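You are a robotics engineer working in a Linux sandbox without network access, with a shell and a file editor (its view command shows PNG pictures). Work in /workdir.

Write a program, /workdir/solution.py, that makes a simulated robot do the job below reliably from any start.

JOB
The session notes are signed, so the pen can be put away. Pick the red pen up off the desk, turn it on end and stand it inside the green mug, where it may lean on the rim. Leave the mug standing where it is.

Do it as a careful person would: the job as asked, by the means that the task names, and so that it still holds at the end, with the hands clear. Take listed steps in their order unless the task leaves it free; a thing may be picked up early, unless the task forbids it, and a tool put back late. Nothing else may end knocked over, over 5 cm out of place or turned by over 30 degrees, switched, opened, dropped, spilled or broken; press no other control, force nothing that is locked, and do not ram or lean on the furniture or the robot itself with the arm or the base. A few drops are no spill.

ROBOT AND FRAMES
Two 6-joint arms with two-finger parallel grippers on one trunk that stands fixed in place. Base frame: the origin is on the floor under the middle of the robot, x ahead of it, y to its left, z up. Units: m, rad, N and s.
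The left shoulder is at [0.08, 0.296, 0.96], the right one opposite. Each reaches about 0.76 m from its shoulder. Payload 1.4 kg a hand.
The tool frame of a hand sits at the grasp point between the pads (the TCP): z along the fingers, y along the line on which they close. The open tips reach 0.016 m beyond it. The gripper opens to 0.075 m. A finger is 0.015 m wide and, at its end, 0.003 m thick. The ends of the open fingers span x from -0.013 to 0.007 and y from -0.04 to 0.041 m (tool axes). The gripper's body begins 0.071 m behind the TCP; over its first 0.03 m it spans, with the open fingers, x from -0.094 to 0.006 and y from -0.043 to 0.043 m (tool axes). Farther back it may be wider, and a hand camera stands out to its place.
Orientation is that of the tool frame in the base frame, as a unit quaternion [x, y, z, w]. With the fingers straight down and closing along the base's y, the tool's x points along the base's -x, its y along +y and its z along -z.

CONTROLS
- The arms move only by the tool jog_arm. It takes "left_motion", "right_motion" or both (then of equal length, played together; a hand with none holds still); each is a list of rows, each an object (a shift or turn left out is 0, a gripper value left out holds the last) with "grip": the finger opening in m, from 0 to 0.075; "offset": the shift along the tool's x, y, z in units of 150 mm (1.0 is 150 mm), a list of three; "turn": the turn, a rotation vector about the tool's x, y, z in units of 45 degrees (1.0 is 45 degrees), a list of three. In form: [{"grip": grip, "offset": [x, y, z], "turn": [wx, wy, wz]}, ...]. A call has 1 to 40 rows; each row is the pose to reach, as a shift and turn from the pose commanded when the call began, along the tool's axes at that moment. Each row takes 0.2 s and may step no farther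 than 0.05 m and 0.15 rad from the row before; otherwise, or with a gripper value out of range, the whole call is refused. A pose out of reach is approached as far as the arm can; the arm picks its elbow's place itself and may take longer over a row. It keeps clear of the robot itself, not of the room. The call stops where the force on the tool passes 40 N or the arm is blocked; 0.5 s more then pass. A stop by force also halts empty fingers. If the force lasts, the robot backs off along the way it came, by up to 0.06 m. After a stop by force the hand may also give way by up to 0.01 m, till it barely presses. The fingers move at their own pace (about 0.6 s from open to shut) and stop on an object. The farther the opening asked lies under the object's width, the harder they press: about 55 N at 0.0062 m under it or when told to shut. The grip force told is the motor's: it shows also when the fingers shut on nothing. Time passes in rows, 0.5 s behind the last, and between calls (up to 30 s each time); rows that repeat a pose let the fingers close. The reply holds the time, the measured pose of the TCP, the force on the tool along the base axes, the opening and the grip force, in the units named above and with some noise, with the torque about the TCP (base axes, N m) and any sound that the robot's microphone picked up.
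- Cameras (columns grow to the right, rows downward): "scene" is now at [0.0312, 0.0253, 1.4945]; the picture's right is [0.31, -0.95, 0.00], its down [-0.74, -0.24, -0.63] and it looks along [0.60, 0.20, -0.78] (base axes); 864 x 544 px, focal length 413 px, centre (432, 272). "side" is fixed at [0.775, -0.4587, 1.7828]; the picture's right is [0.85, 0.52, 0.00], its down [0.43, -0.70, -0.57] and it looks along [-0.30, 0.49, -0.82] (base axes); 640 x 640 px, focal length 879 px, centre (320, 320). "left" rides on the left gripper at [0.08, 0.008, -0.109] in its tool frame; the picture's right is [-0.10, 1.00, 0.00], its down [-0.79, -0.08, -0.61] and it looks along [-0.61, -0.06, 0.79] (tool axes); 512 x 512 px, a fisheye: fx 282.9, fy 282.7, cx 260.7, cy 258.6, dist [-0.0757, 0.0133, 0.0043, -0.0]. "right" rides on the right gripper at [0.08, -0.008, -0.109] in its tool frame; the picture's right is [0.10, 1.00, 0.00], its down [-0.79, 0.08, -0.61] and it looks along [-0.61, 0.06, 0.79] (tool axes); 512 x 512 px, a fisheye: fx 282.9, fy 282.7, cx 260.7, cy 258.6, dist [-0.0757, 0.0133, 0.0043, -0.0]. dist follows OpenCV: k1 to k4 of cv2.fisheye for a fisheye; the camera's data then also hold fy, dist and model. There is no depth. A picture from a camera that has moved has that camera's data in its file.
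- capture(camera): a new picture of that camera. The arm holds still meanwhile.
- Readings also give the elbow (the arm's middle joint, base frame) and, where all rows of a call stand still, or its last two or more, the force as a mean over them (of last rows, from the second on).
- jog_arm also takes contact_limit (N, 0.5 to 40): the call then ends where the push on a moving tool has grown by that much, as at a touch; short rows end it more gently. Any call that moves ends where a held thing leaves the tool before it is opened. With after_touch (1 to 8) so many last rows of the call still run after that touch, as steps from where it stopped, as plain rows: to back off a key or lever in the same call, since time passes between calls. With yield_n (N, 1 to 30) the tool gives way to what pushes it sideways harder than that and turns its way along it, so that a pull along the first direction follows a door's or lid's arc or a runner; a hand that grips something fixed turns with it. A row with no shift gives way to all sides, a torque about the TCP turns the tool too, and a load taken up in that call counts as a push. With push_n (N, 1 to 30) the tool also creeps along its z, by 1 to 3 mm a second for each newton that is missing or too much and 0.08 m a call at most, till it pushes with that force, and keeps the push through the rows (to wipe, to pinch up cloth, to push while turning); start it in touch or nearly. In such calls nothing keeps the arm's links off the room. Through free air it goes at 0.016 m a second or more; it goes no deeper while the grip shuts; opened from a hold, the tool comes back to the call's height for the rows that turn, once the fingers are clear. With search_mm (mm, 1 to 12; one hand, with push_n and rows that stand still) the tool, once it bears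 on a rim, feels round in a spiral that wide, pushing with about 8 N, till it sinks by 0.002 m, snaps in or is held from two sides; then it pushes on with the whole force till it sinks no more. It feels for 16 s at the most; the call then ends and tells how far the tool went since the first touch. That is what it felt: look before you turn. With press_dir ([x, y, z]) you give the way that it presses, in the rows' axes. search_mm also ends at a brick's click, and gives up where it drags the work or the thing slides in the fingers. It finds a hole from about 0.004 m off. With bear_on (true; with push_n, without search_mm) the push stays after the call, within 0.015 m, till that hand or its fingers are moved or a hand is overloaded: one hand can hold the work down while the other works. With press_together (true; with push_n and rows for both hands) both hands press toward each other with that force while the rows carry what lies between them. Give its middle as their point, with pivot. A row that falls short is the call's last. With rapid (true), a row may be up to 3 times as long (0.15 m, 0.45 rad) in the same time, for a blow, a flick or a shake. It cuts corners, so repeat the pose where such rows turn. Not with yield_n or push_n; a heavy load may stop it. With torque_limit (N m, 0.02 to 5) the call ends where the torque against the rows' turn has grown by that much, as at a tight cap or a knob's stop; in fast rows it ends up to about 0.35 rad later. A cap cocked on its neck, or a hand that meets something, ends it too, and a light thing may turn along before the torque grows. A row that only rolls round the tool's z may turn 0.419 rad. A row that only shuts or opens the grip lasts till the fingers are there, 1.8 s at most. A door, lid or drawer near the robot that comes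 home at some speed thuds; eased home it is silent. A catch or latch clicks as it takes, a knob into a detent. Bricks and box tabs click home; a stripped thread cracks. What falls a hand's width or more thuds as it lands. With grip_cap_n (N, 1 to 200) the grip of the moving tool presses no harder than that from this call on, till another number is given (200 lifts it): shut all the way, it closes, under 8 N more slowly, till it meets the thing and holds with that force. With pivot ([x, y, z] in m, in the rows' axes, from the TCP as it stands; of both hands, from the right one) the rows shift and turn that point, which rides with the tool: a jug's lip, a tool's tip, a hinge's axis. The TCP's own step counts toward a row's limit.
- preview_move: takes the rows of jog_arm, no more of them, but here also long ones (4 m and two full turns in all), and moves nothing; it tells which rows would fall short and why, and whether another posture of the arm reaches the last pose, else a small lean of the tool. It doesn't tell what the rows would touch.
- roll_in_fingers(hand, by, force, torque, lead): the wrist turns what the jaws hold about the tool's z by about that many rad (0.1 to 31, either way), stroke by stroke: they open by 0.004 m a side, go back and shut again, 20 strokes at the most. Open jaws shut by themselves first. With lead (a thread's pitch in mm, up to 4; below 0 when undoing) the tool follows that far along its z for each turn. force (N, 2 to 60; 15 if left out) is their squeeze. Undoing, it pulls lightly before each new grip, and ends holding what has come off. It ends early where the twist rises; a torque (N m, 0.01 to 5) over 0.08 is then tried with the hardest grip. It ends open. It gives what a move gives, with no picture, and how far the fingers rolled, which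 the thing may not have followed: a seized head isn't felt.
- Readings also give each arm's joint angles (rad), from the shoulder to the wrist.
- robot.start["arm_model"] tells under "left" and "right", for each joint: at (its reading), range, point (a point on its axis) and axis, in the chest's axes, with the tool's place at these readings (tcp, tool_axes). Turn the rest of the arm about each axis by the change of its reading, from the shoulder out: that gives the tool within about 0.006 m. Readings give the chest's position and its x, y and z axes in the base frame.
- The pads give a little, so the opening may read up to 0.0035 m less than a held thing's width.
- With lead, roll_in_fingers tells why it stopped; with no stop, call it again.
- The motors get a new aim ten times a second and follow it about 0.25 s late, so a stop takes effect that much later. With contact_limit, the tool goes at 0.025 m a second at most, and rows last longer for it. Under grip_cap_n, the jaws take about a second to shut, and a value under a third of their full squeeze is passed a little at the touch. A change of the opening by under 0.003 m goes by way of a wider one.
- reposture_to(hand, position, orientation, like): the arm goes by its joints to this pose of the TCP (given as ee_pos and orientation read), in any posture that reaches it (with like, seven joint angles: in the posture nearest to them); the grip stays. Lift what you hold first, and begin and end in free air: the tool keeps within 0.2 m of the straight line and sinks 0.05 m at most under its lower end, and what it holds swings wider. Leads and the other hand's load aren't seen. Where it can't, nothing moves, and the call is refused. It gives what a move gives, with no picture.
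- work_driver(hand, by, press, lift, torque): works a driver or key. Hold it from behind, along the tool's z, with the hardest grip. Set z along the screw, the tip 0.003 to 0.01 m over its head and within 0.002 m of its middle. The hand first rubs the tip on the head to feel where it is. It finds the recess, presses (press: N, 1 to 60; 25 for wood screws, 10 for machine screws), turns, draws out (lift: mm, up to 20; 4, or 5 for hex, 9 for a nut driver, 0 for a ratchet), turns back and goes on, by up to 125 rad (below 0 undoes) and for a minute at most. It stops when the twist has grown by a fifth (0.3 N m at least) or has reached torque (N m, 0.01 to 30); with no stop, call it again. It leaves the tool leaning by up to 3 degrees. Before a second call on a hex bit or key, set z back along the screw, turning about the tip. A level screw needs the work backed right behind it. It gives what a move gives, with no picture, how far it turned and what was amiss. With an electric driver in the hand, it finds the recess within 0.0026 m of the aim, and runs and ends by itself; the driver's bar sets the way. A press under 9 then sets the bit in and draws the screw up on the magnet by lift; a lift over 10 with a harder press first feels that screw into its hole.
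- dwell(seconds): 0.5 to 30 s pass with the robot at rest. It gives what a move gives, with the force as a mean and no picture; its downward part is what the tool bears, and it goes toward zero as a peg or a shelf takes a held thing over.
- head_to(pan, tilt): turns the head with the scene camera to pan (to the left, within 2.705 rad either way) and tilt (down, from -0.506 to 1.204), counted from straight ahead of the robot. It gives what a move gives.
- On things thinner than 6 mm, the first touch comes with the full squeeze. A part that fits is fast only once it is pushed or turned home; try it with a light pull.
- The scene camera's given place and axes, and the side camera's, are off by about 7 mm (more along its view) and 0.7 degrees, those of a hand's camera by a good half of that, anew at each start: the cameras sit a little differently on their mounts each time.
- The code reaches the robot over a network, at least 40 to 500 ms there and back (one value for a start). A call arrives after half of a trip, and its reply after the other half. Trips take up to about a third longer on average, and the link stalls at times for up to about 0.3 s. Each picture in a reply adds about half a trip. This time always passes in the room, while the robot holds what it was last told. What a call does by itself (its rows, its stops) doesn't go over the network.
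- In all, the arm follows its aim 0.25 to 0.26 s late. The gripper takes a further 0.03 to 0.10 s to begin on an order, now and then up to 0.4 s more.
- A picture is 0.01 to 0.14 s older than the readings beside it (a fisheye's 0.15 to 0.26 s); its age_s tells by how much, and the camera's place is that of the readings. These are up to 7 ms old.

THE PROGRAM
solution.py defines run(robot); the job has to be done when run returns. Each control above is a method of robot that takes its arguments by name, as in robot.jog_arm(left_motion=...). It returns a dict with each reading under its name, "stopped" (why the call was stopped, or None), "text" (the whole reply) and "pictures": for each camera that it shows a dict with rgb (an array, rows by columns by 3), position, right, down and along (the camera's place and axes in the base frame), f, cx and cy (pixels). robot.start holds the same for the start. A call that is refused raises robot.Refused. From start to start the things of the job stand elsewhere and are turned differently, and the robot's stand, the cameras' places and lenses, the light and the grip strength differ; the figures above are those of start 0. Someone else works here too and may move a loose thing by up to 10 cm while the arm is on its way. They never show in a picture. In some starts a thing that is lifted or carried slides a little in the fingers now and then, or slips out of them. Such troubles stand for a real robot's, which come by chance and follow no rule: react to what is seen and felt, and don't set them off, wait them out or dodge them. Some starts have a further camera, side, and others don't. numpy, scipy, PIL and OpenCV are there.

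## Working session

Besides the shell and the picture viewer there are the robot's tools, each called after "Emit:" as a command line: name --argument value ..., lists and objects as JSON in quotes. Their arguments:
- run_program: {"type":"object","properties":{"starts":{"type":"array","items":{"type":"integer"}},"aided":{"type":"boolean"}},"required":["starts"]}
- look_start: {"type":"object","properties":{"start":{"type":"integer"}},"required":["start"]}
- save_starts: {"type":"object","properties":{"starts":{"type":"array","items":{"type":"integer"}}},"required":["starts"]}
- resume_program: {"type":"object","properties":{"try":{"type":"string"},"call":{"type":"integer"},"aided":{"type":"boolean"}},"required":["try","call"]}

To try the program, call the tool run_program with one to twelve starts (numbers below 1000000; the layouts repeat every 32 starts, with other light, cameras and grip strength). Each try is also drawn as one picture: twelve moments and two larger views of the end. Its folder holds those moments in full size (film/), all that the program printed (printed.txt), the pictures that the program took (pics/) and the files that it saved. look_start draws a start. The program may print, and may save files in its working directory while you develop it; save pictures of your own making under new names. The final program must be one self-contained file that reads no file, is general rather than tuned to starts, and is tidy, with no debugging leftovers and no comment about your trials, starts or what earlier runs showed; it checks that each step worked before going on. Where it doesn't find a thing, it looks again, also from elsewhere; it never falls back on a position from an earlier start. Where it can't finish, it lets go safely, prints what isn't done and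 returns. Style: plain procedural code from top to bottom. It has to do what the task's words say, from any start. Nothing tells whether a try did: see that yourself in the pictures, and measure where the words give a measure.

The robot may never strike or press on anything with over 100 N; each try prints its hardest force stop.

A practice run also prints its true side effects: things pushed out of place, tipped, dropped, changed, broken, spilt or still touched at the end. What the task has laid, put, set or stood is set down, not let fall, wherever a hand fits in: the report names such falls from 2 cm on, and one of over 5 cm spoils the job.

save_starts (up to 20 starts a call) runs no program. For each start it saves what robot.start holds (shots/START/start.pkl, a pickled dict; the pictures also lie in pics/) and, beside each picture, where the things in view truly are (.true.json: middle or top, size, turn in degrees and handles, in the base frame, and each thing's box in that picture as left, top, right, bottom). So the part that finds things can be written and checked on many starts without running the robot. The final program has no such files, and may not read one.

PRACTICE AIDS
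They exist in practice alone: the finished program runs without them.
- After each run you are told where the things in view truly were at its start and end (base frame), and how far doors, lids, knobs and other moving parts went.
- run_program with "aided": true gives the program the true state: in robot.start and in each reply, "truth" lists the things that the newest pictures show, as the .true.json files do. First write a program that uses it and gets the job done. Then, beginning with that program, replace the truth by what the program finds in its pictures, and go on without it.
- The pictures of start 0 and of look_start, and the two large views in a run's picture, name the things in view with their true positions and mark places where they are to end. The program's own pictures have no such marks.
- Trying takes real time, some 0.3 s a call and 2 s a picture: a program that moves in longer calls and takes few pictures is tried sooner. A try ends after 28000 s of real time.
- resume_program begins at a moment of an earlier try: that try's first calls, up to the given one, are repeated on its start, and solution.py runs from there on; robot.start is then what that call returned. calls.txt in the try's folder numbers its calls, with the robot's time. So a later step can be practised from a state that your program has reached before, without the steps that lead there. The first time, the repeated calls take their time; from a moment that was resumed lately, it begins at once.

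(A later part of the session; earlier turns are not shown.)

```bash
cd /workdir && cat src/c_move.py src/e_job.py
```

```text
# ---------------------------------------------------------------- moving

def tool_pose(job, hand):
    now = job["now"]
    return np.array(now[hand + "_ee_pos"]), Rotation.from_quat(now[hand + "_orientation"]).as_matrix()


def rows_through(start, poses, pace):
    """Poses along the way from start through the given ones, no farther apart than pace and a row's turn."""
    poses = [start] + list(poses)
    steps = [max(np.linalg.norm(b[0] - a[0]) / pace, np.linalg.norm(turn_between(a[1], b[1])) / 0.11) + 1e-6
             for a, b in zip(poses, poses[1:])]
    marks = np.concatenate([[0], np.cumsum(steps)])
    count = int(np.ceil(marks[-1]))
    at = np.arange(1, count + 1) / count * marks[-1] * (1 - 1e-9)
    places = np.stack([np.interp(at, marks, column) for column in np.array([p for p, _ in poses]).T], -1)
    return list(zip(places, Slerp(marks, Rotation.from_matrix([axes for _, axes in poses]))(at).as_matrix()))


def jog(job, hand, poses, pace=0.03):
    """Command the tool through the poses. Returns whether it went on to the last without a stop."""
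    rows = rows_through(job["aim"][hand], poses, pace)
    for first in range(0, len(rows), 39):
        part = rows[first:first + 39]
        place, axes = job["aim"][hand]
        motion = [dict(offset=(axes.T @ (p - place) / 0.15).tolist(),
                       turn=(turn_between(axes, a) / (np.pi / 4)).tolist()) for p, a in part + part[-1:]]
        job["now"] = job["robot"].jog_arm(**{hand + "_motion": motion})
        read = tool_pose(job, hand)
        if job["now"]["stopped"] or np.linalg.norm(read[0] - part[-1][0]) > 0.045:
            job["aim"][hand] = read
            return False
        job["aim"][hand] = part[-1]
    return True


def shift(job, hand, by, pace=0.015):
    place, axes = job["aim"][hand]
    return jog(job, hand, [(place + by, axes)], pace)


def approach(job, hand, goal, within=0.003):
    """Take the tool straight to a goal close by, moving the command on by what the soft joints leave missing.
    Returns whether it got there."""
    for _ in range(5):
        place, axes = tool_pose(job, hand)
        if np.linalg.norm(goal[0] - place) < within and np.linalg.norm(turn_between(axes, goal[1])) < 0.035:
            break
        aim = job["aim"][hand]
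        if not jog(job, hand, [(aim[0] + goal[0] - place, aim[1] @ axes.T @ goal[1])], pace=0.015):
            return False
    return np.linalg.norm(goal[0] - tool_pose(job, hand)[0]) < 0.012


def travel(job, hand, goal, load=np.zeros((0, 3))):
    """Take the tool, and the load given by its outline, through free air to the goal. Returns whether it got there."""
    path = plan_path(hand, job["aim"][hand], goal, job["mug"], load)
    return jog(job, hand, path[1:]) and approach(job, hand, goal, within=0.006)


def rise(job, hand, height):
    """Raise the tool straight up by the height."""
    place, axes = tool_pose(job, hand)
    return approach(job, hand, (place + height * UP, axes), within=0.008)


def touch_down(job, hand, lowest, keep):
    """Lower the tool in short steps till it stops following, then take back all but keep of what was commanded
    beyond the touch. Returns whether it touched something above the height lowest."""
    free_lag = 0.009
    while (before := tool_pose(job, hand)[0][2]) > lowest:
        if not shift(job, hand, -0.005 * UP):
            return False
        height = tool_pose(job, hand)[0][2]
        lag = height - job["aim"][hand][0][2]
        if before - height > 0.003:
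            free_lag = lag
        elif lag > free_lag + 0.007:
            return shift(job, hand, (lag - free_lag - keep) * UP)
    return False


def set_grip(job, hand, opening):
    job["now"] = job["robot"].jog_arm(**{hand + "_motion": [dict(grip=opening)]}, grip_cap_n=SQUEEZE)


def holds_pen(job, hand):
    return 0.004 < job["now"][hand + "_grip_width"] < 0.016


def park(job, hand):
    """Raise the hand above the mug and take it to its side, out of the head camera's view of the desk."""
    place = tool_pose(job, hand)[0]
    if np.linalg.norm(place - PARK[hand]) < 0.05:
        return
    if place[2] < DESK + MUG_HEIGHT + 0.01:
        rise(job, hand, DESK + MUG_HEIGHT + 0.02 - place[2])
    jog(job, hand, plan_path(hand, job["aim"][hand], (PARK[hand], FINGERS_DOWN), job["mug"], np.zeros((0, 3)))[1:])


# ---------------------------------------------------------------- the job

def look(job, camera):
    return with_colours(job["robot"].capture(camera=camera)["pictures"][camera])


def views_of_desk(job):
    """Pictures of the desk: from the head, from the side camera if there is one, then from a hand on either side."""
    for camera in ("scene", "side"):
        if camera in job["robot"].start["pictures"]:
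            yield look(job, camera)
    for (x, y), (hand, side) in itertools.product(((0.55, 0.12), (0.48, 0.32)), zip(HANDS, (1, -1))):
        axes = Rotation.from_euler("zy", [-90 * side, -33], degrees=True).as_matrix() @ FINGERS_DOWN
        travel(job, hand, (np.array([x, side * y, DESK + 0.24]), axes))
        picture = look(job, hand)
        park(job, hand)
        yield picture


def survey(job):
    """Clear the hands away and find the mug and the pen. Returns where the pen is, or None if one was not found."""
    for hand in HANDS:
        park(job, hand)
    mug = pen = None
    for picture in views_of_desk(job):
        seen = find_mug(picture)
        if seen and job["picked"] and stroke_in_mouth(picture, seen) > 0.00006:
            return "in the mug"
        mug, pen = mug or seen, pen or find_pen(picture)
        if mug and pen:
            job.update(mug=mug, pen=pen)
            return "on the desk"
    return None


def pointing_alike(seen, pen):
    """The pen as just seen, pointing the way that this sighting and the earlier ones together speak for."""
    evidence = seen["sure"] + np.round(seen["way"] @ pen["way"]) * min(pen["sure"], 1.5)
    if evidence < 0:
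        seen = dict(seen, place=seen["place"] + 2 * np.mean(BARREL) * seen["way"], way=-seen["way"])
    return dict(seen, sure=abs(evidence))


def hover_over_pen(job):
    """Bring a hand over the pen and correct the plan by that hand's camera. Returns the grasp, or None."""
    grasp = plan_grasp(job["pen"], job["mug"])
    for _ in range(4):
        if not grasp:
            break
        hand = grasp["hand"]
        park(job, HANDS[1 - HANDS.index(hand)])
        set_grip(job, hand, OPENING)
        place, axes = grasp_pose(job["pen"], grasp)
        if not travel(job, hand, (place + LOOK_HEIGHT * UP, axes)):
            break
        picture = look(job, hand)
        pen = find_pen(picture)
        if not pen:
            break
        pen = pointing_alike(pen, job["pen"])
        off = pen["place"] - job["pen"]["place"]
        as_planned = np.linalg.norm(off) < 0.045 and pen["way"] @ job["pen"]["way"] > 0.97
        expected = job["mug"]["place"] + off * as_planned
        mug = find_mug(picture)
        if mug and np.linalg.norm(mug["place"] - expected) > 0.035:
            as_planned = False
        else:
            mug = dict(job["mug"], place=mug["place"] if mug else expected)
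        job.update(pen=pen, mug=mug)
        if not as_planned or grasp_leeway(pen, mug, grasp) < 0.02:
            grasp = plan_grasp(pen, mug)
            continue
        if "lay_at" in grasp:
            grasp["lay_at"]["place"] = grasp["lay_at"]["place"] + off
        if np.linalg.norm(off) < 0.02:
            return grasp
    return None


def follow_pen(job, hand):
    """Correct the pen's place by a close picture. Returns whether it still lies about where it did."""
    picture, pen = look(job, hand), job["pen"]
    seen = find_pen(picture, shortest=0.04)
    if not seen or abs(seen["way"] @ pen["way"]) < 0.98:
        return False
    way = seen["way"] * np.sign(seen["way"] @ pen["way"])
    off = seen["place"] + np.mean(BARREL) * (seen["way"] - way) - pen["place"]
    lengthwise = (off @ way) * way
    if np.linalg.norm(off - lengthwise) > 0.015 or np.linalg.norm(lengthwise) > 0.025:
        return False
    from_above = unit(pen["place"] - picture["position"])[2] < -0.85
    job["pen"] = dict(pen, way=way, place=pen["place"] + (off if seen["whole"] and from_above else off - lengthwise))
    return True


def pick_up(job, grasp):
    """Go down on the pen, pinch it with the finger ends on the desk and lift it. Returns whether it is held."""
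    hand = grasp["hand"]
    for height in (0.06, 0.028):
        place, axes = grasp_pose(job["pen"], grasp)
        if not (approach(job, hand, (place + height * UP, axes)) and follow_pen(job, hand)):
            return False
    place, axes = grasp_pose(job["pen"], grasp)
    if not approach(job, hand, (place + 0.022 * UP, axes), within=0.0025):
        return False
    touch_down(job, hand, place[2] - 0.015, keep=0.002 + 0.012 * abs(np.sin(grasp["cant"])))
    set_grip(job, hand, 0.018)
    set_grip(job, hand, 0.0)
    if not holds_pen(job, hand):
        return False
    job["picked"] = True
    return rise(job, hand, LIFT) and holds_pen(job, hand)


def pen_outline(grasp):
    return along_pen(grasp["slant"], grasp["hold"] + np.linspace(-PEN_HALF - 0.01, PEN_HALF + 0.01, 9))


def lay_down(job, grasp, pen):
    """Lay the held pen on the desk at the given place, or the nearest that is clear of the mug, and let go."""
    hand, grasp = grasp["hand"], dict(grasp, skew=0.0 if "lay_at" in grasp else grasp["skew"])
    shifts = np.array([far * heading(a) for far in (0.0, 0.04, 0.08, 0.12) for a in np.radians(np.arange(-90, 91, 45))])
    spots = dict(place=pen["place"] + shifts, way=np.tile(pen["way"], (len(shifts), 1)))
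    points = spots["place"][:, None] + np.outer(np.linspace(-PEN_HALF, PEN_HALF, 7), pen["way"])
    room = np.minimum(grasp_leeway(spots, job["mug"], grasp), 3 * (gap_to_mug(points, job["mug"]) - 0.01))
    best = (np.minimum(room, 0.03) - 0.05 * np.linalg.norm(shifts, axis=1)).argmax()
    place, axes = grasp_pose(dict(pen, place=spots["place"][best]), grasp)
    travel(job, hand, (place + LIFT * UP, axes), pen_outline(grasp))
    if holds_pen(job, hand):
        approach(job, hand, (place + 0.022 * UP, axes))
        touch_down(job, hand, place[2] - 0.015, keep=0.0)
    set_grip(job, hand, OPENING)


def free_length(job, grasp, picture):
    """How far the held pen runs out from the pinch, or None if it is not seen to be held well enough."""
    barrel = barrel_in_hand(picture, tool_pose(job, grasp["hand"]), grasp["slant"])
    if not barrel:
        return None
    length = barrel[1] + PEN_HALF - max(grasp["end"] * np.array(BARREL))
    return length if abs(length - PEN_HALF - HOLD) < 0.022 else None


def face_mug(job, grasp, length):
    """Carry the pen, upright, to just short of the mug and measure the mug from there. Returns the hand's axes and
    the pen's free length, or None."""
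    hand, slant = grasp["hand"], grasp["slant"]
    for _ in range(4):
        axes, free, _ = best_insertion(hand, job["mug"], slant, length)
        if free < 0.02:
            break
        if not travel(job, hand, (viewing_place(job["mug"], axes, slant, length), axes), pen_outline(grasp)):
            break
        picture = look(job, hand)
        length = free_length(job, grasp, picture)
        close_up = find_mug(picture, height_free=True)
        mug = close_up or find_mug(look(job, "scene"))
        if not (length and mug):
            break
        if np.linalg.norm((mug["place"] - job["mug"]["place"])[:2]) > 0.035:
            job["mug"] = mug
        elif close_up:
            job["mug"] = dict(job["mug"], place=mug["place"])
            return axes, length
    return None


def enter_mug(job, grasp, axes, length):
    """Lower the pen into the mug in stages, checking each by the hand's camera. Returns whether it is inside."""
    hand, slant = grasp["hand"], grasp["slant"]
    for depth in (-HOVER, 0.02, 0.045):
        if not approach(job, hand, (insertion_place(job["mug"], axes, slant, length, depth), axes)):
            return False
        picture = look(job, hand)
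        foot, shows, areas = fit_mug(picture, job["mug"]["place"], height_free=True)
        if depth < 0:
            if areas[1] > 0.001 and (shows[1] < 0.6 or np.linalg.norm(foot - job["mug"]["place"]) > 0.025):
                return False
        elif shows[0] < 0.8 or np.linalg.norm(foot - job["mug"]["place"]) > 0.02:
            return False
        else:
            job["mug"] = dict(job["mug"], place=foot)
    return pen_enters_mug(picture, tool_pose(job, hand), slant, length, job["mug"])


def stand_in_mug(job, grasp):
    """Stand the held pen on the mug's floor, let go and draw the hand away. Returns whether that was done."""
    hand, slant = grasp["hand"], grasp["slant"]
    length = free_length(job, grasp, look(job, hand))
    for _ in range(3):
        faced = length and face_mug(job, grasp, length)
        if not faced:
            return False
        axes, length = faced
        inside = enter_mug(job, grasp, axes, length)
        floor = insertion_place(job["mug"], axes, slant, length, MUG_DEPTH)
        if inside and approach(job, hand, (floor + 0.02 * UP, axes)):
            touch_down(job, hand, floor[2] - 0.015, keep=0.001)
            set_grip(job, hand, OPENING)
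            rise(job, hand, 0.07)
            job["mug"] = dict(job["mug"], place=job["mug"]["place"] + 0.05 * UP)
            return True
        over = insertion_place(job["mug"], axes, slant, length, -HOVER)
        rise(job, hand, max(over[2] - tool_pose(job, hand)[0][2], 0.0))
        if not holds_pen(job, hand):
            break
    return False


def handle_pen(job):
    """One round with the pen on the desk: into the mug with it, or else lay it down so that the next round can."""
    grasp = hover_over_pen(job)
    if not grasp:
        return
    hand = grasp["hand"]
    if pick_up(job, grasp) and "lay_at" not in grasp and stand_in_mug(job, grasp):
        return
    if holds_pen(job, hand):
        lay_down(job, grasp, grasp.get("lay_at", job["pen"]))
    else:
        set_grip(job, hand, OPENING)


def run(robot):
    job = dict(robot=robot, picked=False, mug=dict(place=np.array([2.0, 0.0, DESK]), handles=[]))
    job["now"] = robot.head_to(pan=0.0, tilt=0.95)
    job["aim"] = {hand: tool_pose(job, hand) for hand in HANDS}
    whereabouts = survey(job) or survey(job)
    for _ in range(ROUNDS):
        if whereabouts != "on the desk":
            break
        handle_pen(job)
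        whereabouts = survey(job) or survey(job)
    if whereabouts == "in the mug":
        print("The pen stands in the mug.")
    elif whereabouts == "on the desk":
        print("Not done: the pen still lies on the desk; it could not be got into the mug.")
    else:
        print("Not done: the pen or the mug could not be found, so the pen is not known to stand in the mug.")
```

```bash
cd /workdir && cat src/d_see.py src/z_dev.py
```

```text
# ---------------------------------------------------------------- seeing

def camera_axes(picture):
    return np.array([picture["right"], picture["down"], picture["along"]])


def pixels_of(picture, points):
    """Where points of the base frame show in a picture."""
    seen = (points - picture["position"]) @ camera_axes(picture).T
    if "dist" in picture:
        off_axis = np.hypot(seen[..., 0], seen[..., 1]) + 1e-9
        angle = np.minimum(np.arctan2(off_axis, seen[..., 2]), 1.5)
        scale = angle * np.polyval([*picture["dist"][::-1], 1], angle ** 2) / off_axis
    else:
        scale = 1 / np.maximum(seen[..., 2], 1e-3)
    return seen[..., :2] * scale[..., None] * [picture["f"], picture.get("fy", picture["f"])] + [picture["cx"],
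                                                                                                  picture["cy"]]


def rays_of(picture, pixels):
    """The directions, in the base frame, in which pixels look."""
    flat = (pixels - [picture["cx"], picture["cy"]]) / [picture["f"], picture.get("fy", picture["f"])]
    radius = np.linalg.norm(flat, axis=-1, keepdims=True) + 1e-9
    angle = np.arctan(radius)
    if "dist" in picture:
        for _ in range(10):
            angle = radius / np.polyval([*picture["dist"][::-1], 1], angle ** 2)
    return np.concatenate([flat / radius * np.sin(angle), np.cos(angle)], -1) @ camera_axes(picture)


def in_picture(picture, pixels):
    """Whether pixels lie in the picture, and within a fisheye's circle."""
    height, width = picture["rgb"].shape[:2]
    inside = ((pixels >= 1) & (pixels <= [width - 2, height - 2])).all(-1)
    if "dist" in picture:
        inside &= np.linalg.norm(pixels - [picture["cx"], picture["cy"]], axis=-1) < 1.02 * picture["f"]
    return inside


def sample(picture, layer, points):
    """A layer of the picture, read off where a grid of points shows."""
    pixels = pixels_of(picture, points).astype(np.float32)
    return cv2.remap(layer, pixels[..., 0], pixels[..., 1], cv2.INTER_LINEAR)


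def with_colours(picture):
    """The picture with layers that tell from 0 to 1 how red, how green and how pale each pixel is."""
    r, g, b = cv2.split(cv2.GaussianBlur(picture["rgb"].astype(np.float32), (0, 0), 0.7))
    low, high = np.minimum(np.minimum(r, g), b), np.maximum(np.maximum(r, g), b)
    redness = (r - np.maximum(g, b) - 1.2 * np.maximum(g - b - 0.12 * r, 0)) / (np.minimum(r, 160) + 40)
    greenness = (g - np.maximum(r, b)) / (g + 12)
    paleness = np.minimum((high - 45) / 50, (low / (high + 1) - 0.4) / 0.15)
    return dict(picture, redness=redness, bright=(r + g + b) / 3, red=np.clip((redness - 0.25) / 0.15, 0, 1),
                green=np.clip((greenness - 0.1) / 0.2, 0, 1), pale=np.clip(paleness, 0, 1))


def in_work_area(points):
    (x_low, x_high), (y_low, y_high) = WORK_AREA
    return (points[..., 0] > x_low) & (points[..., 0] < x_high) & (points[..., 1] > y_low) & (points[..., 1] < y_high)


def desk_grid(step, height):
    (x_low, x_high), (y_low, y_high) = WORK_AREA
    x, y = np.meshgrid(np.arange(x_low, x_high, step), np.arange(y_low, y_high, step), indexing="ij")
    return np.stack([x, y, np.full_like(x, height)], -1)


def toward_point(picture, middle, way, length):
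    """Evidence that the pen's point lies along way from the barrel's middle; below 0 if it lies the other way.
    The barrel's band is nearer to the point, and the dark grip goes on from that end."""
    share = np.linspace(-1, 1, 201)
    grid = (middle + share[:, None, None] * length * way
            + np.linspace(-0.012, 0.012, 25)[:, None] * np.cross(UP, way))
    redness = sample(picture, picture["redness"], grid)[:, 9:16].mean(1)
    bright = np.log(sample(picture, picture["bright"], grid) + 10)
    band = (BAND - np.mean(BARREL)) / BARREL_LENGTH
    evidence = []
    for sign in (1, -1):
        off_band = abs(sign * share - band)
        dip = np.median(redness[(off_band > 0.06) & (off_band < 0.13)]) - redness[off_band < 0.04].min()
        grip = bright[(sign * share > 0.6) & (sign * share < 0.85)].mean(0)
        darker = min(grip[:3].mean(), grip[-3:].mean()) - np.sort(grip[7:18])[:5].mean()
        evidence.append(dip / 0.1 + np.clip(darker / 0.3, 0, 1))
    return evidence[0] - evidence[1]


def red_strokes(picture):
    """The narrow red patches on the desk, each as its points and their redness, cut out at several levels."""
    grid = desk_grid(0.001, DESK + PEN_RADIUS)
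    redness = np.maximum(sample(picture, picture["redness"], grid), 0)
    narrow = cv2.morphologyEx(redness, cv2.MORPH_TOPHAT, np.ones((27, 27), np.uint8))
    for mask in (narrow > 0.13, narrow > 0.2, narrow > 0.3, redness > 0.42):
        mask = cv2.morphologyEx(mask.astype(np.uint8), cv2.MORPH_OPEN, np.ones((2, 2), np.uint8))
        mask = cv2.morphologyEx(mask, cv2.MORPH_CLOSE, np.ones((11, 11), np.uint8))
        count, labels, stats, _ = cv2.connectedComponentsWithStats(mask)
        for label in range(1, count):
            if 150 < stats[label, cv2.CC_STAT_AREA] < 3000:
                yield grid[labels == label], redness[labels == label]


def find_pen(picture, shortest=0.06):
    """The pen lying on the desk, from its red barrel, or None. sure tells how clearly its point was told from its
    other end, whole whether all of the barrel shows."""
    best, pen = 0.0, None
    for points, redness in red_strokes(picture):
        centre, deepest = points.mean(0), np.percentile(redness, 80)
        spread, ways = np.linalg.eigh(np.cov(points[:, :2].T))
        way = np.array([*ways[:, 1], 0.0])
        first, last = np.percentile((points - centre) @ way, [1, 99])
        sight = unit(centre - picture["position"])
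        length = (last - first) / 0.98 - PEN_RADIUS * abs(sight @ way / sight[2])
        thickness = np.sqrt(12 * spread[0]) * abs(sight[2]) / np.hypot(sight[2], sight @ np.cross(UP, way))
        merit = deepest * np.exp(-((length - BARREL_LENGTH) / 0.04) ** 2 - ((thickness - 0.012) / 0.02) ** 2)
        if deepest > 0.3 and shortest < length < 0.11 and 0.005 < thickness < 0.022 and merit > best:
            middle = centre + (first + last) / 2 * way
            evidence = toward_point(picture, middle, way, length)
            way = way if evidence >= 0 else -way
            best, pen = merit, dict(place=middle - np.mean(BARREL) * way, way=way, sure=abs(evidence),
                                    whole=length > 0.07, length=length, thickness=thickness)
    return pen


def mug_shares(origin, rays, foot, soft):
    """How far each ray meets the outer wall, and the mouth, of a mug that stands at foot."""
    start = origin - foot
    down = np.minimum(rays[:, 2], -1e-3)
    to_rim, to_foot = (MUG_HEIGHT - start[2]) / down, -start[2] / down
    nearest = np.clip(-(rays[:, :2] @ start[:2]) / ((rays[:, :2] ** 2).sum(1) + 1e-9), to_rim, to_foot)
    body = expit((MUG_RADIUS - np.linalg.norm(start[:2] + nearest[:, None] * rays[:, :2], axis=1)) / soft)
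    mouth = expit((MUG_RADIUS - np.linalg.norm(start[:2] + to_rim[:, None] * rays[:, :2], axis=1)) / soft)
    return np.maximum(body - mouth, 0), mouth


def fit_mug(picture, guess, height_free):
    """The mug's foot near guess that best explains the green wall and the pale mouth, with the share of the wall and
    of the mouth that shows as it should and the area of each in the picture."""
    origin = picture["position"]
    ring = 1.7 * MUG_RADIUS * heading(np.radians(np.arange(0, 360, 15)))
    corners = pixels_of(picture, guess + np.vstack([ring - 0.015 * UP, ring + 0.115 * UP]))
    low = np.maximum(corners.min(0), 0).astype(int)
    high = np.minimum(corners.max(0), picture["rgb"].shape[1::-1]).astype(int)
    if (high - low < 8).any():
        return guess, (0, 0), (0, 0)
    stride = max(1, int(np.sqrt(np.prod(high - low) / 7000)))
    pixels = np.stack(np.meshgrid(*[np.arange(a, b, stride) for a, b in zip(low, high)]), -1).reshape(-1, 2)
    pixels = pixels[in_picture(picture, pixels)]
    green, pale, red = (picture[layer][pixels[:, 1], pixels[:, 0]] for layer in ("green", "pale", "red"))
    rays, counted = rays_of(picture, pixels), 1 - red
    pale = pale * (1 - green)
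    per_metre = picture["f"] / np.linalg.norm(guess + 0.07 * UP - origin)

    def misfit(mm, soft):
        wall, mouth = mug_shares(origin, rays, guess + mm / 1000, soft)
        score = (counted * (wall * (green - 0.5) + 0.6 * mouth * (pale - 0.5 - green))).sum()
        return -score * (stride / per_metre / MUG_RADIUS) ** 2 + (0.0003 if height_free else 1.0) * mm[2] ** 2

    mm = np.zeros(3)
    for soft, reach in ((0.003, 8.0), (0.0007, 3.0)):
        simplex = mm + np.vstack([np.zeros(3), np.diag([reach, reach, reach if height_free else 0.1])])
        mm = minimize(misfit, mm, args=(soft,), method="Nelder-Mead",
                      options=dict(initial_simplex=simplex, xatol=0.2, fatol=1e-3, maxfev=200)).x
    foot = guess + mm / 1000
    wall, mouth = (share * counted for share in mug_shares(origin, rays, foot, 0.0007))
    shows = (wall @ green / (wall.sum() + 1), mouth @ pale / (mouth.sum() + 1))
    return foot, shows, tuple(share.sum() * (stride / per_metre) ** 2 for share in (wall, mouth))


def possible_handles(picture, foot):
    """The directions in which the mug's handle may stand: where it would show green, be hidden or be out of view."""
    angles = np.radians(np.arange(0, 360, 15))
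    arc = np.radians(np.linspace(-65, 65, 9))
    points = (foot + heading(angles)[:, None] * (MUG_RADIUS + 0.032 * np.cos(arc))[:, None]
              + (0.052 + 0.029 * np.sin(arc))[:, None] * UP)
    reach = 2 * int(0.004 * picture["f"] / np.linalg.norm(foot - picture["position"])) + 3
    green = sample(picture, cv2.dilate(picture["green"], np.ones((reach, reach), np.uint8)), points)
    covered = sum(mug_shares(picture["position"], unit(points - picture["position"]).reshape(-1, 3), foot, 0.001))
    covered = np.maximum(covered.reshape(green.shape), ~in_picture(picture, pixels_of(picture, points)))
    shows = (green * (1 - covered)).sum(1)
    fits = np.maximum(green, covered).mean(1) > 0.85
    if (shows * fits).max() > 3:
        fits &= shows > 0.6 * (shows * fits).max()
    return angles[fits] if fits.any() else angles


def find_mug(picture, height_free=False):
    """The mug, wherever in the work area it shows, or None."""
    feet = desk_grid(0.008, DESK).reshape(-1, 3)
    facing = np.arctan2(*(picture["position"] - feet)[:, 1::-1].T)
    wall = (feet[:, None, None] + 0.9 * MUG_RADIUS * heading(facing[:, None] + np.radians([-70, -35, 0, 35, 70]))[:, :, None]
            + np.outer([0.02, 0.05, 0.08], UP)).reshape(len(feet), -1, 3)
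    beside = (feet[:, None, None] + 1.35 * MUG_RADIUS * heading(facing[:, None] + np.radians([-90, 90]))[:, :, None]
              + np.outer([0.02, 0.05, 0.08], UP)).reshape(len(feet), -1, 3)
    mouth = feet[:, None] + MUG_HEIGHT * UP + 0.65 * MUG_RADIUS * heading(np.radians(np.arange(0, 360, 45)))
    green_wall = sample(picture, picture["green"], wall).mean(1)
    pale_mouth = sample(picture, picture["pale"] * (1 - picture["green"]), mouth).mean(1)
    score = green_wall * (1 + pale_mouth - sample(picture, picture["green"], beside).mean(1))
    if score.max() < 0.25:
        return None
    foot, shows, areas = fit_mug(picture, feet[score.argmax()], height_free)
    if shows[0] < 0.75 or areas[0] < 0.001 or (shows[1] < 0.5 and areas[1] > 0.0005):
        return None
    return dict(place=foot, handles=possible_handles(picture, foot), shows=shows, areas=areas)


def barrel_in_hand(picture, pose, slant):
    """How far from the pinch the barrel of the held pen is seen to begin and to end, or None."""
    along = np.arange(-0.05, 0.16, 0.001)
    grid = along_pen(slant, along)[:, None] + np.outer(np.arange(-0.018, 0.0185, 0.001), [0, 1, 0])
    redness = np.maximum(sample(picture, picture["redness"], to_base(*pose, grid)), 0)
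    narrow = cv2.morphologyEx(redness, cv2.MORPH_TOPHAT, np.ones((1, 19), np.uint8))
    red = cv2.blur(narrow, (5, 1))[:, 8:-8].max(1) > 0.2
    runs = cv2.morphologyEx(red[None].astype(np.uint8), cv2.MORPH_CLOSE, np.ones((1, 7), np.uint8))
    count, _, stats, _ = cv2.connectedComponentsWithStats(runs)
    if count < 2:
        return None
    first, _, length, _, _ = stats[1 + stats[1:, cv2.CC_STAT_WIDTH].argmax()]
    return (along[first], along[first + length - 1]) if length > 30 else None


def stroke_in_mouth(picture, mug):
    """The area of the mug's mouth that a narrow dark or red thing covers."""
    x, y = np.meshgrid(*[np.arange(-0.055, 0.055, 0.001)] * 2)
    mouth = mug["place"] + np.stack([x, y, np.full_like(x, MUG_HEIGHT)], -1)
    inside = (np.hypot(x, y) < MUG_BORE - 0.001) & in_picture(picture, pixels_of(picture, mouth))
    if not inside.any():
        return 0.0
    light, redness = sample(picture, picture["rgb"], mouth)[..., 1], sample(picture, picture["redness"], mouth)
    around = cv2.morphologyEx(light, cv2.MORPH_CLOSE, np.ones((21, 21), np.uint8))
    dark = light < 0.55 * np.minimum(around, np.median(light[inside]))
    red = redness > max(0.22, np.median(redness[inside]) + 0.13)
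    return ((dark | red) & inside).sum() * 0.001 ** 2


def pen_enters_mug(picture, pose, slant, length, mug):
    """Whether the held pen is seen to pass in front of the mug's far wall and to vanish behind the near one."""
    along = np.arange(0.01, length - 0.008, 0.001)
    grid = to_base(*pose, along_pen(slant, along)[:, None] + np.outer(np.arange(-0.009, 0.0095, 0.001), [0, 1, 0]))
    wall, mouth = (share.reshape(grid.shape[:2]).min(1) > 0.9 for share in mug_shares(
        picture["position"], unit(grid - picture["position"]).reshape(-1, 3), mug["place"], 0.001))
    if wall.sum() < 5:
        return False
    green = cv2.blur(sample(picture, picture["green"], grid), (3, 1)).min(1)
    light = cv2.blur(sample(picture, picture["rgb"], grid)[..., 1].astype(np.float32), (3, 1))
    crosses = light.min(1) < 0.7 * light.max(1)
    return green[wall].mean() > 0.5 and (mouth.sum() < 3 or crosses[mouth].mean() > 0.5)




# ---- development wrapper
import pickle, sys, functools
np.set_printoptions(precision=3, suppress=True, linewidth=220)
_D = dict(n=0, stack=[], grasp=None, T={})
def _truth(r):
    T = {t['name']: t for t in r.get('truth', []) if 'centre' in t and t['name'] in ('pen', 'mug')}
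    for t in r.get('truth', []):
        if t['name'] == 'mug' and 'top' in t and 'mug' not in T:
            T['mug'] = dict(centre=list(np.array(t['top']) + 0.019 * heading(np.radians(t['yaw']))), yaw=t['yaw'])
    return T
def _fmt(v):
        return '{' + ' '.join('%s=%s' % (k, round(np.degrees(x)) if k in ('slant', 'cant', 'skew') else len(x) if k == 'handles' else _fmt(x)) for k, x in v.items()) + '}'
    if isinstance(v, (tuple, list)): return '(' + ' '.join(_fmt(x) for x in v) + ')'
    if isinstance(v, np.ndarray): return 'R' if v.ndim == 2 else str(v)
    if isinstance(v, (float, np.floating)): return '%.4g' % v
    return str(v)
def _say(*a): print('  ' * len(_D['stack']), *a)
def look(job, camera):
    r = job['robot'].capture(camera=camera); _D['n'] += 1; T = _truth(r)
    tag = _D['stack'][-1] if _D['stack'] else 'x'
    pickle.dump(dict(pic=r['pictures'][camera], truth=T, state={k: v for k, v in job['now'].items() if k not in ('truth', 'text', 'pictures')}, tag=tag, cam=camera, grasp=_D['grasp'], mug=job['mug'], pen=job.get('pen')),
                open('c%02d_%s_%s.pkl' % (_D['n'], camera, tag), 'wb'))
    s = ''
    if 'pen' in T: s += ' TRUE pen %s yaw %s tilt %s z %s' % (T['pen']['centre'], T['pen']['yaw'], T['pen'].get('tilt'), T['pen'].get('foot_top_z'))
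    if 'mug' in T: s += ' mug %s' % (np.array(T['mug']['centre']) - 0.019 * heading(np.radians(T['mug']['yaw'])))[:2]
    _say('LOOK', _D['n'], camera, s)
    return with_colours(r['pictures'][camera])
def _wrap(name, stage=False):
    f = globals()[name]
    def g(*a, **k):
        if name == 'pick_up': _D['grasp'] = a[1]
        if stage: _say('>', name); _D['stack'].append(name)
        r = f(*a, **k)
        if stage: _D['stack'].pop()
        extra = ''
        if name in ('touch_down', 'set_grip', 'travel', 'rise', 'approach'):
            job, h = a[0], a[1]; p = tool_pose(job, h)[0]; n = job['now']
            extra = '%s at %s aim %s F %s w %s' % (h, p, ((job['aim'][h][0] - p) * 1000).round(), n[h + '_contact_force'], n[h + '_grip_width'])
            if name == 'touch_down': extra += ' above nominal %.1f' % ((p[2] - a[2] - 0.015) * 1000)
            if name == 'approach' and r: return r
        if name == 'fit_mug' and _D['stack'][-1] != 'enter_mug': return r
        _say('<' if stage else '-', name, _fmt(r), extra)
        return r
    globals()[name] = g
for _n in 'survey hover_over_pen pick_up lay_down face_mug enter_mug stand_in_mug'.split(): _wrap(_n, True)
for _n in 'find_pen find_mug fit_mug stroke_in_mouth plan_grasp barrel_in_hand free_length pen_enters_mug touch_down set_grip travel rise approach'.split(): _wrap(_n)
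_jog = jog
def jog(job, hand, *a, **k):
    r = _jog(job, hand, *a, **k)
    if not r: _say('STOP', hand, job['now']['stopped'], tool_pose(job, hand)[0], job['now'][hand + '_contact_force'])
    return r
_run = run
def run(robot):
    out = sys.stdout; sys.stdout = open('log.txt', 'w', buffering=1)
    try: _run(robot)
    finally:
        sys.stdout = out
    print(open('log.txt').read().splitlines()[-1], 'rounds', open('log.txt').read().count('> hover_over_pen'))
```

```bash
cd /workdir && ls runs | tail -20; cat summ.py; cat t_plan.py; cat t24.py; cat kin.py | head -40
```

```text
003_start0
004_start0
005_start0
005_start1
006_start0
006_start1
007_start2
007_start5
008_start0
008_start1
008_start13
008_start23
008_start24
008_start3
008_start4
008_start7
import sys,re,glob
for d in sys.argv[1:]:
    L=open(d+'/log.txt').read().splitlines();s=d[5:]+': '
    for l in L:
        t=l.strip()
        if t.startswith('- plan_grasp'):
            m=re.search(r'hand=(.)\w+ end=(\S+) slant=(\S+) cant=(\S+) skew=(\S+) hold=([^ }]+)',t);s+='[%s%s] '%(' '.join(m.groups()) if m else 'NONE',' LAY' if 'lay_at' in t else '')
        elif t.startswith('STOP'): s+='STOP(%s) '%t[5:90]
        elif t.startswith('- touch_down'): s+='t%s%s '%(t[13],t.split()[-1])
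        elif t.startswith('- free_length'): s+='L%s '%t.split()[2]
        elif t.startswith('- stroke'): s+='s%.0f '%(float(t.split()[2])*1e6)
        elif t.startswith('<') and t.split()[2] in('False','None') and t.split()[1]!='lay_down': s+='FAIL:%s '%t.split()[1]
        elif t.startswith('- find_mug None') : s+='nomug '
        elif t.startswith(('- travel False','- approach False','- rise False')): s+=t[2:16]+' '
    print(s,'=>',L[-1][:28])
import time,sys
exec(open('src/a_head.py').read()+open('src/b_plan.py').read())
from kin import truth
np.set_printoptions(precision=2,suppress=True,linewidth=200)
for i in map(int,sys.argv[1:]):
    p,yaw,m,a=truth(i)
    pen=dict(place=p,way=heading(yaw));mug=dict(place=np.array([*m,DESK]),handles=a+np.radians([-20,0,20]))
    g=plan_grasp(pen,mug)
    s='%2d '%i
    for _ in range(3):
        if g is None: break
        h=g['hand'];P,Rg=grasp_pose(pen,g)
        s+='%s e%2d sl %3.0f ca %3.0f sk %3.0f h %.2f free %.2f look %.2f '%(h[0],g['end'],np.degrees(g['slant']),np.degrees(g['cant']),np.degrees(g['skew']),g['hold'],grasp_leeway(pen,mug,g),leeway(h,P+LOOK_HEIGHT*UP,Rg))
        if 'lay_at' not in g: break
        s+='RELAY %s %.0f -> '%((g['lay_at']['place']-pen['place'])[:2],np.degrees(np.arccos(np.clip(g['lay_at']['way']@pen['way'],-1,1))))
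        pen=g['lay_at'];g=plan_grasp(pen,mug)
    if g is None: print(s,'NONE',p,yaw,m,a);continue
    L=PEN_HALF+HOLD
    R,free,mer=best_insertion(h,mug,g['slant'],L)
    w=along_pen(g['slant'],1.)-PINCH
    load=along_pen(g['slant'],np.linspace(-.03,.125,8))
    path=plan_path(h,(P+LIFT*UP,Rg),(viewing_place(mug,R,g['slant'],L),R),mug,load)
    pl=np.array([a for a,b in path]);ax=np.array([b for a,b in path])
    pts=to_base(pl,ax,np.vstack([hand_outline(),load]))
    print(s,'| lean %2.0f free %.2f'%(np.degrees(np.arccos(-(R@w)[2])),free),'path free %.2f gap %.3f low %.3f xmin %.2f'%(leeway(h,pl,ax).min(),gap_to_mug(pts,mug).min(),pts[...,2].min()-DESK,to_base(pl,ax,load)[...,0].min()))
import time,sys
exec(open('src/a_head.py').read()+open('src/b_plan.py').read())
from kin import truth
np.set_printoptions(precision=2,suppress=True,linewidth=200)
p,yaw,m,a=truth(24)
pen=dict(place=p,way=heading(yaw));mug=dict(place=np.array([*m,DESK]),handles=a+np.radians([-20,0,20]))
out=[]
for hand,end,slant,cant,skew,hold in itertools.product(HANDS,(1,-1),(51,57,65,77,90,103,115,122),(0,-6,6,-12,12,-18,18),(0,-8,8,-15,15),(-0.055,-0.04,0,0.04,0.055)):
    g=dict(hand=hand,end=end,slant=np.radians(slant),cant=np.radians(cant),skew=np.radians(skew),hold=hold)
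    P,R=grasp_pose(pen,g);j=min(leeway(hand,P+h*UP,R) for h in (0,.06));gap=gap_to_mug(to_base(P,R,HAND),mug)
    out.append((min(j,(gap-.012)*12),hand,end,slant,cant,skew,hold,round(j,2),round(gap*1000)))
out.sort(reverse=True)
for o in out[:14]: print(o)
print()
for o in [o for o in out if o[1]=='right'][:6]: print(o)
print()
for o in [o for o in out if abs(o[4])<=6][:6]: print(o)
import pickle,json,glob,numpy as np
from scipy.spatial.transform import Rotation as Rot
def truth(i):
    th={}
    for f in glob.glob(f'shots/{i}/pics/*.true.json'):
        for t in json.load(open(f))['things']:
            th[t['name']+('_top' if 'top' in t else '')]=t
    m=th['mug'];a=np.radians(m['yaw'])
    mug=np.array(m['centre'][:2])-0.019*np.array([np.cos(a),np.sin(a)])
    return np.array(th['pen']['centre']),np.radians(th['pen']['yaw']),mug,a
def fk(model,q):
    R=np.eye(3);t=np.zeros(3);pts=[]
    for k in range(7):
        ax=np.array(model['axis'][k]);p=np.array(model['point'][k])
        pts.append(R@p+t)
        if not ax.any(): continue
        Rk=Rot.from_rotvec(ax/np.linalg.norm(ax)*(q[k]-model['at'][k])).as_matrix()
        t=t+R@(p-Rk@p);R=R@Rk
    return R@np.array(model['tcp'])+t,R@np.array(model['tool_axes']).T,np.array(pts)
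if __name__=='__main__':
    np.set_printoptions(precision=4,suppress=True)
    for i in (0,5):
      s=pickle.load(open(f'shots/{i}/start.pkl','rb'))
      for h in('left','right'):
        m=s['arm_model'][h]
        for q in ([0,0,0,np.pi/2,0,np.pi/2,0],[0,0,0,np.pi/2,np.pi/2,np.pi/2,0],[0,0,0,np.pi/2,np.pi/2,np.pi/2+.3,0],[0,0,0,np.pi/2,np.pi/2,np.pi/2,0.3]):
            p,R,pts=fk(m,q);print(h,np.array(q),p,R.T.ravel());
            if q[4]==0:print(pts)
      break
```

```bash
cd /workdir && cat runs/008*24*/log.txt | cut -c1-230 | head -70
```

```text
 > survey
   LOOK 1 scene  TRUE pen [0.623, -0.003, 0.765] yaw 20.0 tilt 0 z [0.76, 0.77]
   - find_mug {place=[ 0.576 -0.103  0.76 ] handles=4 shows=(0.9415 0.9927) areas=(0.004333 0.003856)} 
   - find_pen {place=[ 0.618 -0.001  0.765] way=[ 0.941  0.338 -0.   ] sure=0.3625 whole=True length=0.07923 thickness=0.01424} 
 < survey on the desk 
 > hover_over_pen
   - plan_grasp {hand=left end=1 slant=51 cant=12 skew=-30 hold=0 lay_at={place=[0.594 0.024 0.765] way=[ 0.904 -0.426  0.   ]}} 
   - set_grip None left at [0.279 0.45  0.979] aim [ 1. -0.  1.] F [-3.3, -2.5, -2.1] w 0.034
   - travel True left at [0.611 0.003 0.887] aim [-3. -2. -8.] F [2.1, -0.7, 1.4] w 0.034
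   LOOK 2 left  TRUE pen [0.623, -0.003, 0.765] yaw 20.0 tilt 0 z [0.76, 0.77] mug [ 0.581 -0.102]
   - find_pen {place=[0.613 0.01  0.765] way=[ 0.956  0.293 -0.   ] sure=3.224 whole=True length=0.07904 thickness=0.0119} 
   - find_mug {place=[ 0.566 -0.086  0.76 ] handles=8 shows=(0.8752 0.7353) areas=(0.005251 0.002312)} 
 < hover_over_pen {hand=left end=1 slant=51 cant=12 skew=-30 hold=0 lay_at={place=[0.588 0.035 0.765] way=[ 0.904 -0.426  0.   ]}} 
 > pick_up
   LOOK 3 left  TRUE pen [0.623, -0.003, 0.765] yaw 20.0 tilt 0 z [0.76, 0.77] mug [ 0.581 -0.102]
   - find_pen {place=[0.611 0.012 0.765] way=[ 0.957  0.292 -0.   ] sure=2.964 whole=True length=0.07691 thickness=0.01171} 
   LOOK 4 left  TRUE pen [0.623, -0.003, 0.765] yaw 20.0 tilt 0 z [0.76, 0.77] mug [ 0.581 -0.102]
   - find_pen {place=[0.608 0.013 0.765] way=[ 0.959  0.284 -0.   ] sure=3.255 whole=True length=0.07451 thickness=0.01075} 
   - touch_down True left at [0.606 0.017 0.771] aim [ -2.   2. -15.] F [-4.1, 1.8, 5.1] w 0.034 above nominal -2.1
   - set_grip None left at [0.608 0.015 0.771] aim [ -4.   5. -15.] F [-3.8, 1.4, 2.7] w 0.0179
   - set_grip None left at [0.608 0.017 0.767] aim [ -4.   3. -11.] F [-1.0, -0.4, 1.6] w 0.0
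 < pick_up False 
 - set_grip None left at [0.606 0.005 0.771] aim [ -2.  14. -15.] F [-2.4, -0.1, 2.6] w 0.0338
 > survey
   - rise True left at [0.609 0.009 0.875] aim [ 2. -3. 12.] F [0.8, 0.5, -1.1] w 0.034
   LOOK 5 scene  TRUE pen [0.628, -0.017, 0.764] yaw 19.0 tilt 54 z [0.756, 0.772] mug [ 0.582 -0.102]
   - find_mug {place=[ 0.576 -0.103  0.76 ] handles=3 shows=(0.9357 0.9936) areas=(0.004333 0.003856)} 
   - find_pen {place=[ 0.624 -0.015  0.765] way=[ 0.948  0.319 -0.   ] sure=0.6327 whole=True length=0.07965 thickness=0.01381} 
 < survey on the desk 
 > hover_over_pen
   - plan_grasp {hand=left end=1 slant=51 cant=12 skew=-30 hold=0 lay_at={place=[0.574 0.035 0.765] way=[ 0.896 -0.444  0.   ]}} 
   - set_grip None left at [0.279 0.449 0.979] aim [1. 1. 1.] F [-2.1, -1.8, -0.9] w 0.034
   - travel True left at [ 0.617 -0.013  0.891] aim [ 3. -2. 12.] F [-4.8, 2.2, -2.8] w 0.034
   LOOK 6 left  TRUE pen [0.628, -0.017, 0.764] yaw 19.0 tilt 54 z [0.756, 0.772] mug [ 0.581 -0.102]
   - find_pen {place=[ 0.625 -0.006  0.765] way=[ 0.962  0.273 -0.   ] sure=3.502 whole=True length=0.08043 thickness=0.01184} 
   - find_mug {place=[ 0.574 -0.091  0.76 ] handles=2 shows=(0.9175 0.7803) areas=(0.004786 0.002431)} 
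 < hover_over_pen {hand=left end=1 slant=51 cant=12 skew=-30 hold=0 lay_at={place=[0.575 0.043 0.765] way=[ 0.896 -0.444  0.   ]}} 
 > pick_up
   LOOK 7 left  TRUE pen [0.628, -0.017, 0.764] yaw 19.0 tilt 54 z [0.756, 0.772] mug [ 0.581 -0.102]
   - find_pen {place=[ 0.619 -0.002  0.765] way=[ 0.962  0.271 -0.   ] sure=2.707 whole=True length=0.07786 thickness=0.01136} 
   LOOK 8 left  TRUE pen [0.628, -0.017, 0.764] yaw 19.0 tilt 54 z [0.756, 0.772] mug [ 0.581 -0.102]
   - find_pen {place=[ 0.614 -0.001  0.765] way=[ 0.966  0.26  -0.   ] sure=2.852 whole=True length=0.07327 thickness=0.01035} 
   - touch_down True left at [0.618 0.004 0.771] aim [ -3.   3. -16.] F [-2.6, 1.6, 4.5] w 0.034 above nominal -2.0
   - set_grip None left at [0.619 0.    0.773] aim [ -3.   6. -17.] F [-4.1, 1.5, 2.2] w 0.0182
   - set_grip None left at [0.618 0.002 0.767] aim [ -2.   5. -12.] F [-4.2, 1.0, 2.1] w 0.0008
 < pick_up False 
 - set_grip None left at [ 0.616 -0.009  0.771] aim [ -0.  15. -16.] F [-3.5, -0.4, 2.4] w 0.0334
 > survey
   - rise True left at [ 0.617 -0.009  0.879] aim [-1. -3.  4.] F [4.8, -1.8, 1.0] w 0.0336
   LOOK 9 scene  TRUE pen [0.628, -0.03, 0.764] yaw 21.0 tilt 36 z [0.757, 0.772] mug [ 0.582 -0.102]
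   - find_mug {place=[ 0.576 -0.103  0.76 ] handles=3 shows=(0.9392 0.9931) areas=(0.004332 0.003857)} 
   - find_pen {place=[ 0.622 -0.028  0.765] way=[ 0.932  0.362 -0.   ] sure=0.7043 whole=True length=0.08167 thickness=0.01364} 
 < survey on the desk 
 > hover_over_pen
   - plan_grasp None 
 < hover_over_pen None 
 > survey
   LOOK 10 scene  TRUE pen [0.628, -0.03, 0.764] yaw 21.0 tilt 36 z [0.757, 0.772] mug [ 0.582 -0.102]
   - find_mug {place=[ 0.576 -0.103  0.76 ] handles=3 shows=(0.9387 0.9938) areas=(0.004333 0.003855)} 
   - find_pen {place=[ 0.622 -0.028  0.765] way=[ 0.933  0.36  -0.   ] sure=0.582 whole=True length=0.08181 thickness=0.01355} 
 < survey on the desk 
 > hover_over_pen
   - plan_grasp None 
 < hover_over_pen None 
 > survey
   LOOK 11 scene  TRUE pen [0.628, -0.03, 0.764] yaw 21.0 tilt 36 z [0.757, 0.772] mug [ 0.582 -0.102]
   - find_mug {place=[ 0.576 -0.103  0.76 ] handles=3 shows=(0.9414 0.9928) areas=(0.004332 0.003857)} 
   - find_pen {place=[ 0.622 -0.028  0.765] way=[ 0.933  0.359 -0.   ] sure=0.6926 whole=True length=0.08157 thickness=0.01367} 
 < survey on the desk 
 > hover_over_pen
```

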